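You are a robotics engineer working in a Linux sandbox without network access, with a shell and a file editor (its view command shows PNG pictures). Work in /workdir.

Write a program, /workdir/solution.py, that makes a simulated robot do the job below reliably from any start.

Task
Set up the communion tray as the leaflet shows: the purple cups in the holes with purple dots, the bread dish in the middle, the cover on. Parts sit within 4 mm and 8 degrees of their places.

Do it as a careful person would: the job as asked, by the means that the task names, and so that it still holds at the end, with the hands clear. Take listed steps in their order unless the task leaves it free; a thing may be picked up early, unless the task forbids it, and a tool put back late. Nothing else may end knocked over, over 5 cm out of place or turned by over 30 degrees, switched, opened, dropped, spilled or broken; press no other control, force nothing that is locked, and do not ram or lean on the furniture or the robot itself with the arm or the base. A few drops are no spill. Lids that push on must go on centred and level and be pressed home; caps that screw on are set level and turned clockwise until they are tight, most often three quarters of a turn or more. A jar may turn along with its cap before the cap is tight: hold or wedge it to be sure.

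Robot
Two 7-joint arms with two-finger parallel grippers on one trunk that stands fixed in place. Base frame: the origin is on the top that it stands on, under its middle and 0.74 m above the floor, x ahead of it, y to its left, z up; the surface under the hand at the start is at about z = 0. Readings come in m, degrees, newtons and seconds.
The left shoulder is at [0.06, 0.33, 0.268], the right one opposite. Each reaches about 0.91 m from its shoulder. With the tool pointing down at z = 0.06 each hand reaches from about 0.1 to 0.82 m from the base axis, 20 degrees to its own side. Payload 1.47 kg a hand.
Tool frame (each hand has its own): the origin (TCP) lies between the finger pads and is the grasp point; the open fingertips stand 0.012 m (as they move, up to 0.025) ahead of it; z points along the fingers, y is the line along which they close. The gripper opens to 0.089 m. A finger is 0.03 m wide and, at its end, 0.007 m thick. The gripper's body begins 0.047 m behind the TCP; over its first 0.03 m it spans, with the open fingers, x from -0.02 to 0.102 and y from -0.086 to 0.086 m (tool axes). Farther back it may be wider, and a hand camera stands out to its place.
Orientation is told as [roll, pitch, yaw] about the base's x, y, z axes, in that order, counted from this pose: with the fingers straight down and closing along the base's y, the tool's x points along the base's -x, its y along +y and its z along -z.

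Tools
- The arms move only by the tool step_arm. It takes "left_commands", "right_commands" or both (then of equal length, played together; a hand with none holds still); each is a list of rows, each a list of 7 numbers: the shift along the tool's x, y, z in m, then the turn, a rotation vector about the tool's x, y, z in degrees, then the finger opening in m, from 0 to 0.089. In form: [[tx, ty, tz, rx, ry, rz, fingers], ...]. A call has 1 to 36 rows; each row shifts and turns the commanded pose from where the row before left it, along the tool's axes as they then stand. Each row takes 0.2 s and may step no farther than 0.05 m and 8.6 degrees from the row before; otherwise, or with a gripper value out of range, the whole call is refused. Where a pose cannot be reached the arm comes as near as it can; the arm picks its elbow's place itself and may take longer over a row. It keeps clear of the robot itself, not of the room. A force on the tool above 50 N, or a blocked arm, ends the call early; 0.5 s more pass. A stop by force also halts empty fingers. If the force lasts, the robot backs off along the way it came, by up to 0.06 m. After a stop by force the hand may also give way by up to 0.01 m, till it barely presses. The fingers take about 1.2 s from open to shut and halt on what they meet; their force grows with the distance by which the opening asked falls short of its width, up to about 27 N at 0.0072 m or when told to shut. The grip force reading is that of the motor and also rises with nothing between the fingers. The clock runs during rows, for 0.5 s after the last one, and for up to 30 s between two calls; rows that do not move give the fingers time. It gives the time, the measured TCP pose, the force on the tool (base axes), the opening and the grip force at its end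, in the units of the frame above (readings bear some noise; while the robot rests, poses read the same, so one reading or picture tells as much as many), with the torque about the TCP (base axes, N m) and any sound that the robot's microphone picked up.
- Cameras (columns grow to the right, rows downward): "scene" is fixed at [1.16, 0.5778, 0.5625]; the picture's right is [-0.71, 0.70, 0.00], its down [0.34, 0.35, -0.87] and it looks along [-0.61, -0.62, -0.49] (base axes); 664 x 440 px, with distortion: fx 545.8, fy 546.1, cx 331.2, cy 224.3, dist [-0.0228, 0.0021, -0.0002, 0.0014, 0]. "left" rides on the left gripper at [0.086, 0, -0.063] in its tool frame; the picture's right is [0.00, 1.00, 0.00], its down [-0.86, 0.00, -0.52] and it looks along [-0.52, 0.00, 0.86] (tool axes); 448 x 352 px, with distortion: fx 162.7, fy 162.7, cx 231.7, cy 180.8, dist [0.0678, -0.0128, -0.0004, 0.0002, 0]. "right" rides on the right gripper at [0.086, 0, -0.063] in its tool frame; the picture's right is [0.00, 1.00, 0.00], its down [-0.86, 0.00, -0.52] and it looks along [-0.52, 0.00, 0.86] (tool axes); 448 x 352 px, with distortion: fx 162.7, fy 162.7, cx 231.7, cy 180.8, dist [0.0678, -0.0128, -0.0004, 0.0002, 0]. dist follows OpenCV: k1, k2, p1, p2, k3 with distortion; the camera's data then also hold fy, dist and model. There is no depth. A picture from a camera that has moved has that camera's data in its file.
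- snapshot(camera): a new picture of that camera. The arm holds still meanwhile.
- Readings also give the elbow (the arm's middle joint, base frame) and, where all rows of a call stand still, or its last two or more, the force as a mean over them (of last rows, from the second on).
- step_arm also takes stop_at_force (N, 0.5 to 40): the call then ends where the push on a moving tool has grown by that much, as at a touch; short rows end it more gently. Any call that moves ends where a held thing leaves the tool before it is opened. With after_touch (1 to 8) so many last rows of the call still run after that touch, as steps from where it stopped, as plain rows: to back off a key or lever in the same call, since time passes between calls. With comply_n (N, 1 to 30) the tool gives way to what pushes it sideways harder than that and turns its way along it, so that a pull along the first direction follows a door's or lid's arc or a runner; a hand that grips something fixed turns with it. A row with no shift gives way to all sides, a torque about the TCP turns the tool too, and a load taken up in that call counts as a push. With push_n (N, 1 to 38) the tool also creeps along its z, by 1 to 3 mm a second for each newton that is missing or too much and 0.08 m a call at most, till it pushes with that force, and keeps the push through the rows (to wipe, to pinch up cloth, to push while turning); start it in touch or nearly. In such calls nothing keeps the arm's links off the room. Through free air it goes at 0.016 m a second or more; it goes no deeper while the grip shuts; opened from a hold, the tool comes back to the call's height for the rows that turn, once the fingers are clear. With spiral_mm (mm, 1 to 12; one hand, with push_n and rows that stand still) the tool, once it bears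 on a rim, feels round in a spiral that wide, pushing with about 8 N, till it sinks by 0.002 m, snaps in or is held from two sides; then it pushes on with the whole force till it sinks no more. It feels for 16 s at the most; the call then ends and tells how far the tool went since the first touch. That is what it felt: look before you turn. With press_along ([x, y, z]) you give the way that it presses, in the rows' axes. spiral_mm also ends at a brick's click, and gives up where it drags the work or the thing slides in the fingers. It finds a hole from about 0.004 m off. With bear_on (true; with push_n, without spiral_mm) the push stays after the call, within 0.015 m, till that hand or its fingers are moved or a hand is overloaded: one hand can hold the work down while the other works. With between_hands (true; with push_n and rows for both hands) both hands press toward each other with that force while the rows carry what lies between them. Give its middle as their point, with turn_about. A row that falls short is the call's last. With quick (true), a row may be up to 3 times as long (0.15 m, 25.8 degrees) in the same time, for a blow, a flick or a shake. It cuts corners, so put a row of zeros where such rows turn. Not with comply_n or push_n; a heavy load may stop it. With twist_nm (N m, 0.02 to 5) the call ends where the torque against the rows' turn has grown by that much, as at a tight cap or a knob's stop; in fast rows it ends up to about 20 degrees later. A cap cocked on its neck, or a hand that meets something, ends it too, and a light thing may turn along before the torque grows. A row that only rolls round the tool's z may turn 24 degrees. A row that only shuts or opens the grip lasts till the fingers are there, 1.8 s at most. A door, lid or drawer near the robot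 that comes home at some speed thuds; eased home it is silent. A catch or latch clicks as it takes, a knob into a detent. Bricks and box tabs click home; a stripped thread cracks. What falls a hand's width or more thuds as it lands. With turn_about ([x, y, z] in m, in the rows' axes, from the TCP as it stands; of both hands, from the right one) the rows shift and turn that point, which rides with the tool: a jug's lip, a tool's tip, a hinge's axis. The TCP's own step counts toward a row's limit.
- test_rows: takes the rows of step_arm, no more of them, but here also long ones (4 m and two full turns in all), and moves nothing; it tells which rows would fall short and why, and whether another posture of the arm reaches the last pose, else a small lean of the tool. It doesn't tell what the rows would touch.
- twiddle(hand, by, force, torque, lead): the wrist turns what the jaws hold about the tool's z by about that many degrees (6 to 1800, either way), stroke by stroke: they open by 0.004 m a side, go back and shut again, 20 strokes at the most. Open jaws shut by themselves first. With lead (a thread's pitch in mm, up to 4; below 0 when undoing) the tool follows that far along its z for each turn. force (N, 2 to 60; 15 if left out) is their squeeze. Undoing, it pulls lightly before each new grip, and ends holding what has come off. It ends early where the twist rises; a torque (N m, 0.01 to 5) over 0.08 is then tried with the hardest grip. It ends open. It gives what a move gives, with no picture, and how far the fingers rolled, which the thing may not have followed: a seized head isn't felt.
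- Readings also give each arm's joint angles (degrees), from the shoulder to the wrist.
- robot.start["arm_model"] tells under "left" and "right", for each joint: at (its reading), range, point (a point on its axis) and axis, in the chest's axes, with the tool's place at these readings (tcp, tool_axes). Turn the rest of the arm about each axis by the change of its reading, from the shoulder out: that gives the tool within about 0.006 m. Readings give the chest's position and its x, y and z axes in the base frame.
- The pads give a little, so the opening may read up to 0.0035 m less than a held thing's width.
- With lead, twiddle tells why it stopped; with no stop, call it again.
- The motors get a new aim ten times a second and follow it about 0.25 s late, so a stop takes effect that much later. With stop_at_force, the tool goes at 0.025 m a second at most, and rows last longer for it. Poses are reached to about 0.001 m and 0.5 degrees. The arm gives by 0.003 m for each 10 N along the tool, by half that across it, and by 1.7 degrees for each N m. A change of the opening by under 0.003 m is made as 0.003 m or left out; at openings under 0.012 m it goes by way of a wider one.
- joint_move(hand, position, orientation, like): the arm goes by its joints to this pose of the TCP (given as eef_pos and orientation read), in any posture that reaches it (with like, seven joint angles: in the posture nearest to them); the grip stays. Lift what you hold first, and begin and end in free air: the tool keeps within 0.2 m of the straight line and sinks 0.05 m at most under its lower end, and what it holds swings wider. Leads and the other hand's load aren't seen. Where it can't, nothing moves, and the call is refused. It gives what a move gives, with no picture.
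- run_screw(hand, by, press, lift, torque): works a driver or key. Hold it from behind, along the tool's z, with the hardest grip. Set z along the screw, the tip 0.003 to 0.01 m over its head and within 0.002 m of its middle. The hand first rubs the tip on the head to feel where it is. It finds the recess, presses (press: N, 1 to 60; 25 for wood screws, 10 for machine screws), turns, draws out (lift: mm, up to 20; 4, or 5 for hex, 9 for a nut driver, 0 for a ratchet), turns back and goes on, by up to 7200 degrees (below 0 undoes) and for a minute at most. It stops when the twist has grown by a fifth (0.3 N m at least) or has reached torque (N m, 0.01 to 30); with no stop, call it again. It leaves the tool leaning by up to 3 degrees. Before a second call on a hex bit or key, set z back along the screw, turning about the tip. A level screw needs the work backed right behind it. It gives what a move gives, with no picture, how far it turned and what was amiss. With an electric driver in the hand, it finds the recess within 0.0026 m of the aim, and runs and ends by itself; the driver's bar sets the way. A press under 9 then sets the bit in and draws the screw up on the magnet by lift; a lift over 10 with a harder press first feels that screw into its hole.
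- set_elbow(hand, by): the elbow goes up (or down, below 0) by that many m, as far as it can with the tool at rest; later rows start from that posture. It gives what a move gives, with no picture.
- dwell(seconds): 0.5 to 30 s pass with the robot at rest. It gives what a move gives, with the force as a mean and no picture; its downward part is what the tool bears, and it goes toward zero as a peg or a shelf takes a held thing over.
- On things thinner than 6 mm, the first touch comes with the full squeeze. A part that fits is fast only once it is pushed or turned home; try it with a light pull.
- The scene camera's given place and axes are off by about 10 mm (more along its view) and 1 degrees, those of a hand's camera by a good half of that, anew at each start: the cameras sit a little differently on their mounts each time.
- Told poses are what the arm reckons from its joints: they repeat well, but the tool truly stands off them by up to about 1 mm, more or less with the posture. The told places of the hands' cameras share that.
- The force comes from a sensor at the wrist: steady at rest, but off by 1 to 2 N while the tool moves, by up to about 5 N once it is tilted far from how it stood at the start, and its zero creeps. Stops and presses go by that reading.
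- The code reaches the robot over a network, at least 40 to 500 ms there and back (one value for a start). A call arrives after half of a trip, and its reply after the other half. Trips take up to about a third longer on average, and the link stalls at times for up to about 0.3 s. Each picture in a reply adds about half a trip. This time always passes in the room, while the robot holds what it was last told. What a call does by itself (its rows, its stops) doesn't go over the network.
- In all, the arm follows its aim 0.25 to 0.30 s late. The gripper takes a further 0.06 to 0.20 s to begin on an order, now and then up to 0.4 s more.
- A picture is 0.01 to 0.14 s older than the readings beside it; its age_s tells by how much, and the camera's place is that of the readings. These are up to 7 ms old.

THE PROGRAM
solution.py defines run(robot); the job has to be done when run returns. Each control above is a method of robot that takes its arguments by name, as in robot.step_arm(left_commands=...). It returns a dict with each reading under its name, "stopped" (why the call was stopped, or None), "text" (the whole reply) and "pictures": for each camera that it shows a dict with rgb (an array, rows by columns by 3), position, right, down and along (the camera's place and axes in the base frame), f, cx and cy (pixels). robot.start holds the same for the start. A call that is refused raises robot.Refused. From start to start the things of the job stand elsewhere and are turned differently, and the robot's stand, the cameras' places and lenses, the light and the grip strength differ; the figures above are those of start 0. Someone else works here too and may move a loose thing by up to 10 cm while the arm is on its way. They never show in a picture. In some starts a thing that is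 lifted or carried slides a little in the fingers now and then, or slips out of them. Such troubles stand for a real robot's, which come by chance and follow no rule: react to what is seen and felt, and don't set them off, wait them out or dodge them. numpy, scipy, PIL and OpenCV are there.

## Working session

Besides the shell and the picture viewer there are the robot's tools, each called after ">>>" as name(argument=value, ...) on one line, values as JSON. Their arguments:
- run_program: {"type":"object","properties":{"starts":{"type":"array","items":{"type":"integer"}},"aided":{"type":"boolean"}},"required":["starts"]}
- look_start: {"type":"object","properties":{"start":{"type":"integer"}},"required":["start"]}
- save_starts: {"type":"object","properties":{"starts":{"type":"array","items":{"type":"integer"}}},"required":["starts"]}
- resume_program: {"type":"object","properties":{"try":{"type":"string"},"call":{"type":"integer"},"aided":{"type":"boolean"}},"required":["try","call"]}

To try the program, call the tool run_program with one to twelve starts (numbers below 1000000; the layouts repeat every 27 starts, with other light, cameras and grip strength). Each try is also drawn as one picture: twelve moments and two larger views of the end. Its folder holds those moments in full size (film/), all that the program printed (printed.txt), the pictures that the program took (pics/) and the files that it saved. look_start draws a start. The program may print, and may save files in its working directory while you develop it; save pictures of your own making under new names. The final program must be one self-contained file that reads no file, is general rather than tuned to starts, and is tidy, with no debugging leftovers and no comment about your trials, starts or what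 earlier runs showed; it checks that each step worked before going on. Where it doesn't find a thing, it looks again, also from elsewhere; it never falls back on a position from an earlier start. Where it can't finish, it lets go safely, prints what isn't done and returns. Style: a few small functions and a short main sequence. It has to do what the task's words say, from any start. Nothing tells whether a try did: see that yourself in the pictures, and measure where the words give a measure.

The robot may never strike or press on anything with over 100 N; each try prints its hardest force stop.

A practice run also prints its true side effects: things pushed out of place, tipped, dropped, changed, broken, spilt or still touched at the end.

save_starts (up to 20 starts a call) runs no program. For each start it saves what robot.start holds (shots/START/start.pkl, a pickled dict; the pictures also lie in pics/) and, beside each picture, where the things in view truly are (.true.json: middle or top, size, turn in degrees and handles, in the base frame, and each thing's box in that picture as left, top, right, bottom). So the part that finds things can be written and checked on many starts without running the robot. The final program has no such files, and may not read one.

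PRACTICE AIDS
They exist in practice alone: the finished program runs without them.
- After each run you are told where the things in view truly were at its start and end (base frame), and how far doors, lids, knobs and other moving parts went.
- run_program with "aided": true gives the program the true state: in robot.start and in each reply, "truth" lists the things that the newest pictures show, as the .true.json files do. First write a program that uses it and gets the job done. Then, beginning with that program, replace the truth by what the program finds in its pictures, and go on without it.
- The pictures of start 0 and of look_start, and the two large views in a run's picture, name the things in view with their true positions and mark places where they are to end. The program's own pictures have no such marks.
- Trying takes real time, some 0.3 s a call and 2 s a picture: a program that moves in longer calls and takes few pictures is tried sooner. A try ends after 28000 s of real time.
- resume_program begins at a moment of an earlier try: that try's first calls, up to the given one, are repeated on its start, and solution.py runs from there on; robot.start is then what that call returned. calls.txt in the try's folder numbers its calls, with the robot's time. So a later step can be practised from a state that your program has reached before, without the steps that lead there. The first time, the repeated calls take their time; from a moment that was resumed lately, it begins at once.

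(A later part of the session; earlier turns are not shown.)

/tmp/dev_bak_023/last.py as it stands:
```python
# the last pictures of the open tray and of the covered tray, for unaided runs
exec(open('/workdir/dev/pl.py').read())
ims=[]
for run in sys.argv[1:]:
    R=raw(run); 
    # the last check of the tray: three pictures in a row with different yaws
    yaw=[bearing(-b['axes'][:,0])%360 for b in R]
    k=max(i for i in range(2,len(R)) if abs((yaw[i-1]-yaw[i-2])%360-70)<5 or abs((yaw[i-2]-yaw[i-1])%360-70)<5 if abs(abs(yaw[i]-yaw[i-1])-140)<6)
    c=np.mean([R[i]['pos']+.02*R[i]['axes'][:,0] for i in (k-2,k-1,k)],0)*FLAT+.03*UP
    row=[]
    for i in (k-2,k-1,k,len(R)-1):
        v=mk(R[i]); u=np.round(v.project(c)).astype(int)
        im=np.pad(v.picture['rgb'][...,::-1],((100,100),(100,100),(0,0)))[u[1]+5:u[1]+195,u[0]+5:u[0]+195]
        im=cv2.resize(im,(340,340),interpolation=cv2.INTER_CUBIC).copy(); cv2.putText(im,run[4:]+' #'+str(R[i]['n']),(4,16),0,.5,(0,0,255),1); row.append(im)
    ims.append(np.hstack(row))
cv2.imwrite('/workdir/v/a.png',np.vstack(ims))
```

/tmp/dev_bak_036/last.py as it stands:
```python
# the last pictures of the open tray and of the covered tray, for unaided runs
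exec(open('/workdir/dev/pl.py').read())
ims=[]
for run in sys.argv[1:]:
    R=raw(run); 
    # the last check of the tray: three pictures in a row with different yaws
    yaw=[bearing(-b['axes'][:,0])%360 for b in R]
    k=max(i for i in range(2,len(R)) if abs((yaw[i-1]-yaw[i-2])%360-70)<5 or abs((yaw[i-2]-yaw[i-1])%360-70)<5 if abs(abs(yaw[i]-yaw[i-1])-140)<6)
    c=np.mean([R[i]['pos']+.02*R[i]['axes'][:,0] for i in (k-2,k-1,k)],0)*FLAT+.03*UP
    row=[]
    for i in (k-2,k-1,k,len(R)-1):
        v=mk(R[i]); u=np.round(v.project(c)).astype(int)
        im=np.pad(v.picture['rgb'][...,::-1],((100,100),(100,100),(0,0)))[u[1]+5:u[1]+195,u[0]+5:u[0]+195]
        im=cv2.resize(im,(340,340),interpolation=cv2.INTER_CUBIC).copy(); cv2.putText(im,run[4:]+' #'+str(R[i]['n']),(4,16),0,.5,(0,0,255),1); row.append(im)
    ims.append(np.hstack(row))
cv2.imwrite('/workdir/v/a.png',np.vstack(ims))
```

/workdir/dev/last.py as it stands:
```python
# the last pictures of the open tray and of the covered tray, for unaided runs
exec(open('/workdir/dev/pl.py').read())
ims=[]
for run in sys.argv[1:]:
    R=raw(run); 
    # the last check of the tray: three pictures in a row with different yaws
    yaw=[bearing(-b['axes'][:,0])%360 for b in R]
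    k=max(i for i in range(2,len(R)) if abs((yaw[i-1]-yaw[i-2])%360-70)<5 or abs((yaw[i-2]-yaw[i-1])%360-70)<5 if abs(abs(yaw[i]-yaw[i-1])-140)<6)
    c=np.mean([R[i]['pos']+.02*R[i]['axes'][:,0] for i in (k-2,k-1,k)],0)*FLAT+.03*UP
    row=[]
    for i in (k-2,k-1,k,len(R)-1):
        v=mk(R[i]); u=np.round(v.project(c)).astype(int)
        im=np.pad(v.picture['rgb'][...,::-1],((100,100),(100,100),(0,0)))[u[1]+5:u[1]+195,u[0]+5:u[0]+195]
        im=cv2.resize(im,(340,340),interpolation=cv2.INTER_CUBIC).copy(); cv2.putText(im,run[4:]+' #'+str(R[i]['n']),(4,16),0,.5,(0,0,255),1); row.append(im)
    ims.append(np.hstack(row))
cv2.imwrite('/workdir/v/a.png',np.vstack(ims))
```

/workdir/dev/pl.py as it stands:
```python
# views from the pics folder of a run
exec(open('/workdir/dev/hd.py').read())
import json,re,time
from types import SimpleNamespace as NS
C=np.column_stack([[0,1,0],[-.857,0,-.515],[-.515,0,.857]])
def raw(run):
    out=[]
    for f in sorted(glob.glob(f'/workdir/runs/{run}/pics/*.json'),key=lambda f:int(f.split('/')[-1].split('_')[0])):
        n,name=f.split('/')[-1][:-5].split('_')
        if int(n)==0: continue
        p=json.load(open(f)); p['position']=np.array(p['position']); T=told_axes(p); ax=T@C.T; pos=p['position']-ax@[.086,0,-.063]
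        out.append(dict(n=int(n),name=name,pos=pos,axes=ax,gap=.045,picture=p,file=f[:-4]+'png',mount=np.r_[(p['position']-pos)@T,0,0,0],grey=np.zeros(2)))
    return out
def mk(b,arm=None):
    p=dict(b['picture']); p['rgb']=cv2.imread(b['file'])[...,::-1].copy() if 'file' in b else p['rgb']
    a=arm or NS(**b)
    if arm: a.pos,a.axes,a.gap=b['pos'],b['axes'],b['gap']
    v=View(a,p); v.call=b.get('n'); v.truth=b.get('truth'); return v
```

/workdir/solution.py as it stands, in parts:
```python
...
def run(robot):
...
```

```bash
cd /workdir; cat > /tmp/one.py <<'E'
import subprocess,cv2,numpy as np
runs=['087_start%d'%s for s in range(4017,4024)]+['088_start%d'%s for s in range(4024,4031)]
ims=[]
for i in range(0,14,4):
    subprocess.run(['python3','dev/last.py',*runs[i:i+4]],check=True); im=cv2.imread('v/a.png')
    ims+=[cv2.resize(im[340*k:340*k+340,340:680],(280,280)) for k in range(len(runs[i:i+4]))]
ims.append(0*ims[0]); cv2.imwrite('v/a.png',np.vstack([np.hstack(ims[i:i+5]) for i in (0,5,10)]))
E
python3 /tmp/one.py; cmp solution.py /tmp/final_v5.py && echo "solution.py is the tested build"; grep -n -E 'truth|open\(|pickle|imread|imwrite|np\.load|^import|^from|print\(' solution.py; cat runs/08[78]_*/printed.txt | sort | uniq -c; grep -c . runs/08[78]_*/printed.txt
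```

```text
solution.py is the tested build
6:import itertools
7:from contextlib import suppress
8:from dataclasses import dataclass, replace
10:import cv2
11:import numpy as np
12:from scipy import ndimage
13:from scipy.spatial.transform import Rotation
1147:            print(f"The {kind.name} does not sit right and is taken off again.")
1192:        print(f"Not as planned: {mishap}.")
1206:    print("Not done: " + "; ".join(job.open_steps()) if job.open_steps() else "The tray is set up.")
      1 Not as planned: a part has left its place.
      4 Not as planned: the bread dish is not between the fingers.
      1 Not as planned: the bread dish is not where it was.
      1 Not as planned: the cup does not sit in its place.
      4 Not as planned: the cup is not where it was.
      2 Not as planned: the insert is not between the fingers.
      1 Not as planned: the right arm was stopped.
     14 The tray is set up.
runs/087_start4017/printed.txt:1
runs/087_start4018/printed.txt:3
runs/087_start4019/printed.txt:2
runs/087_start4020/printed.txt:1
runs/087_start4021/printed.txt:1
runs/087_start4022/printed.txt:1
runs/087_start4023/printed.txt:2
runs/088_start4024/printed.txt:1
runs/088_start4025/printed.txt:3
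runs/088_start4026/printed.txt:1
runs/088_start4027/printed.txt:4
runs/088_start4028/printed.txt:2
runs/088_start4029/printed.txt:2
runs/088_start4030/printed.txt:4
```

View /workdir/v/a.png

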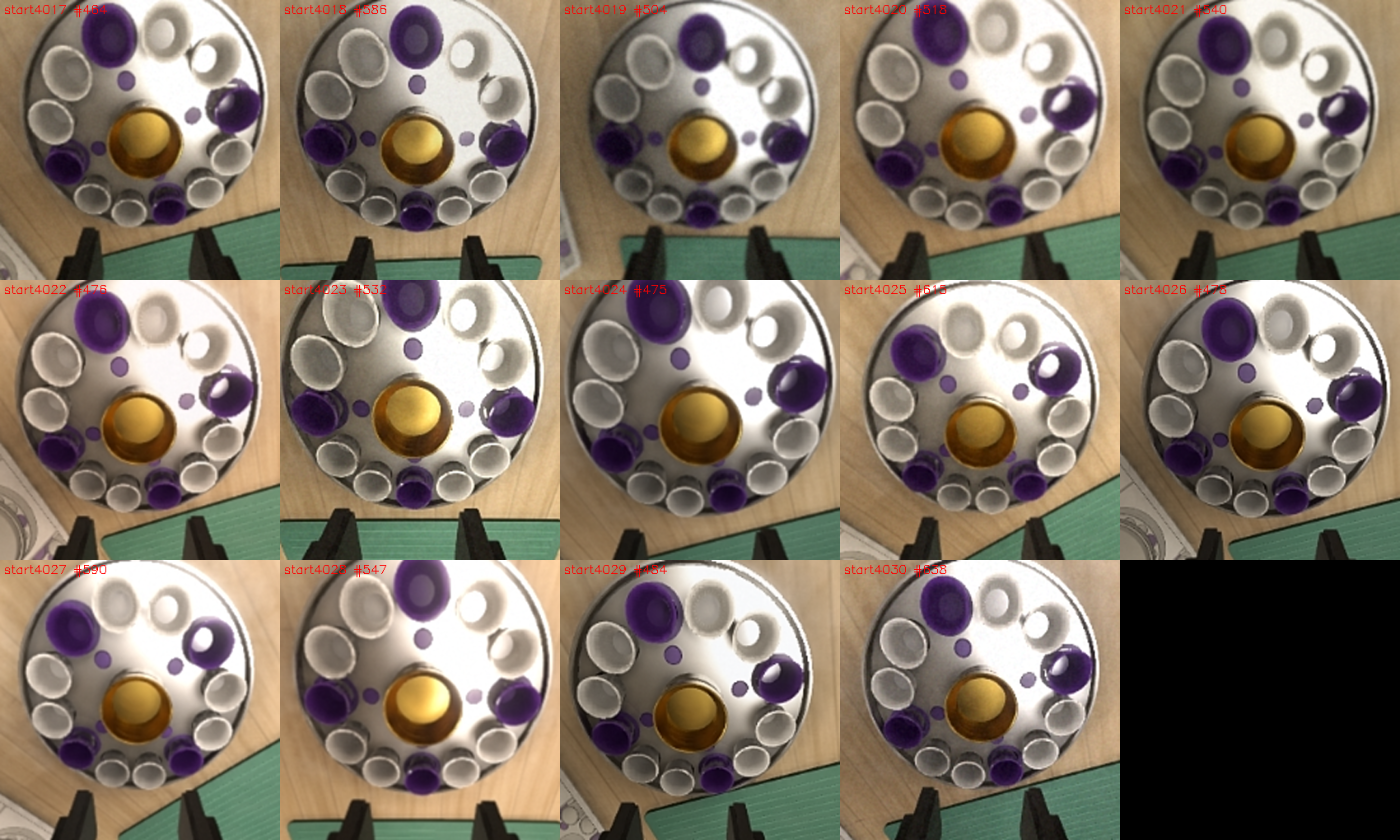

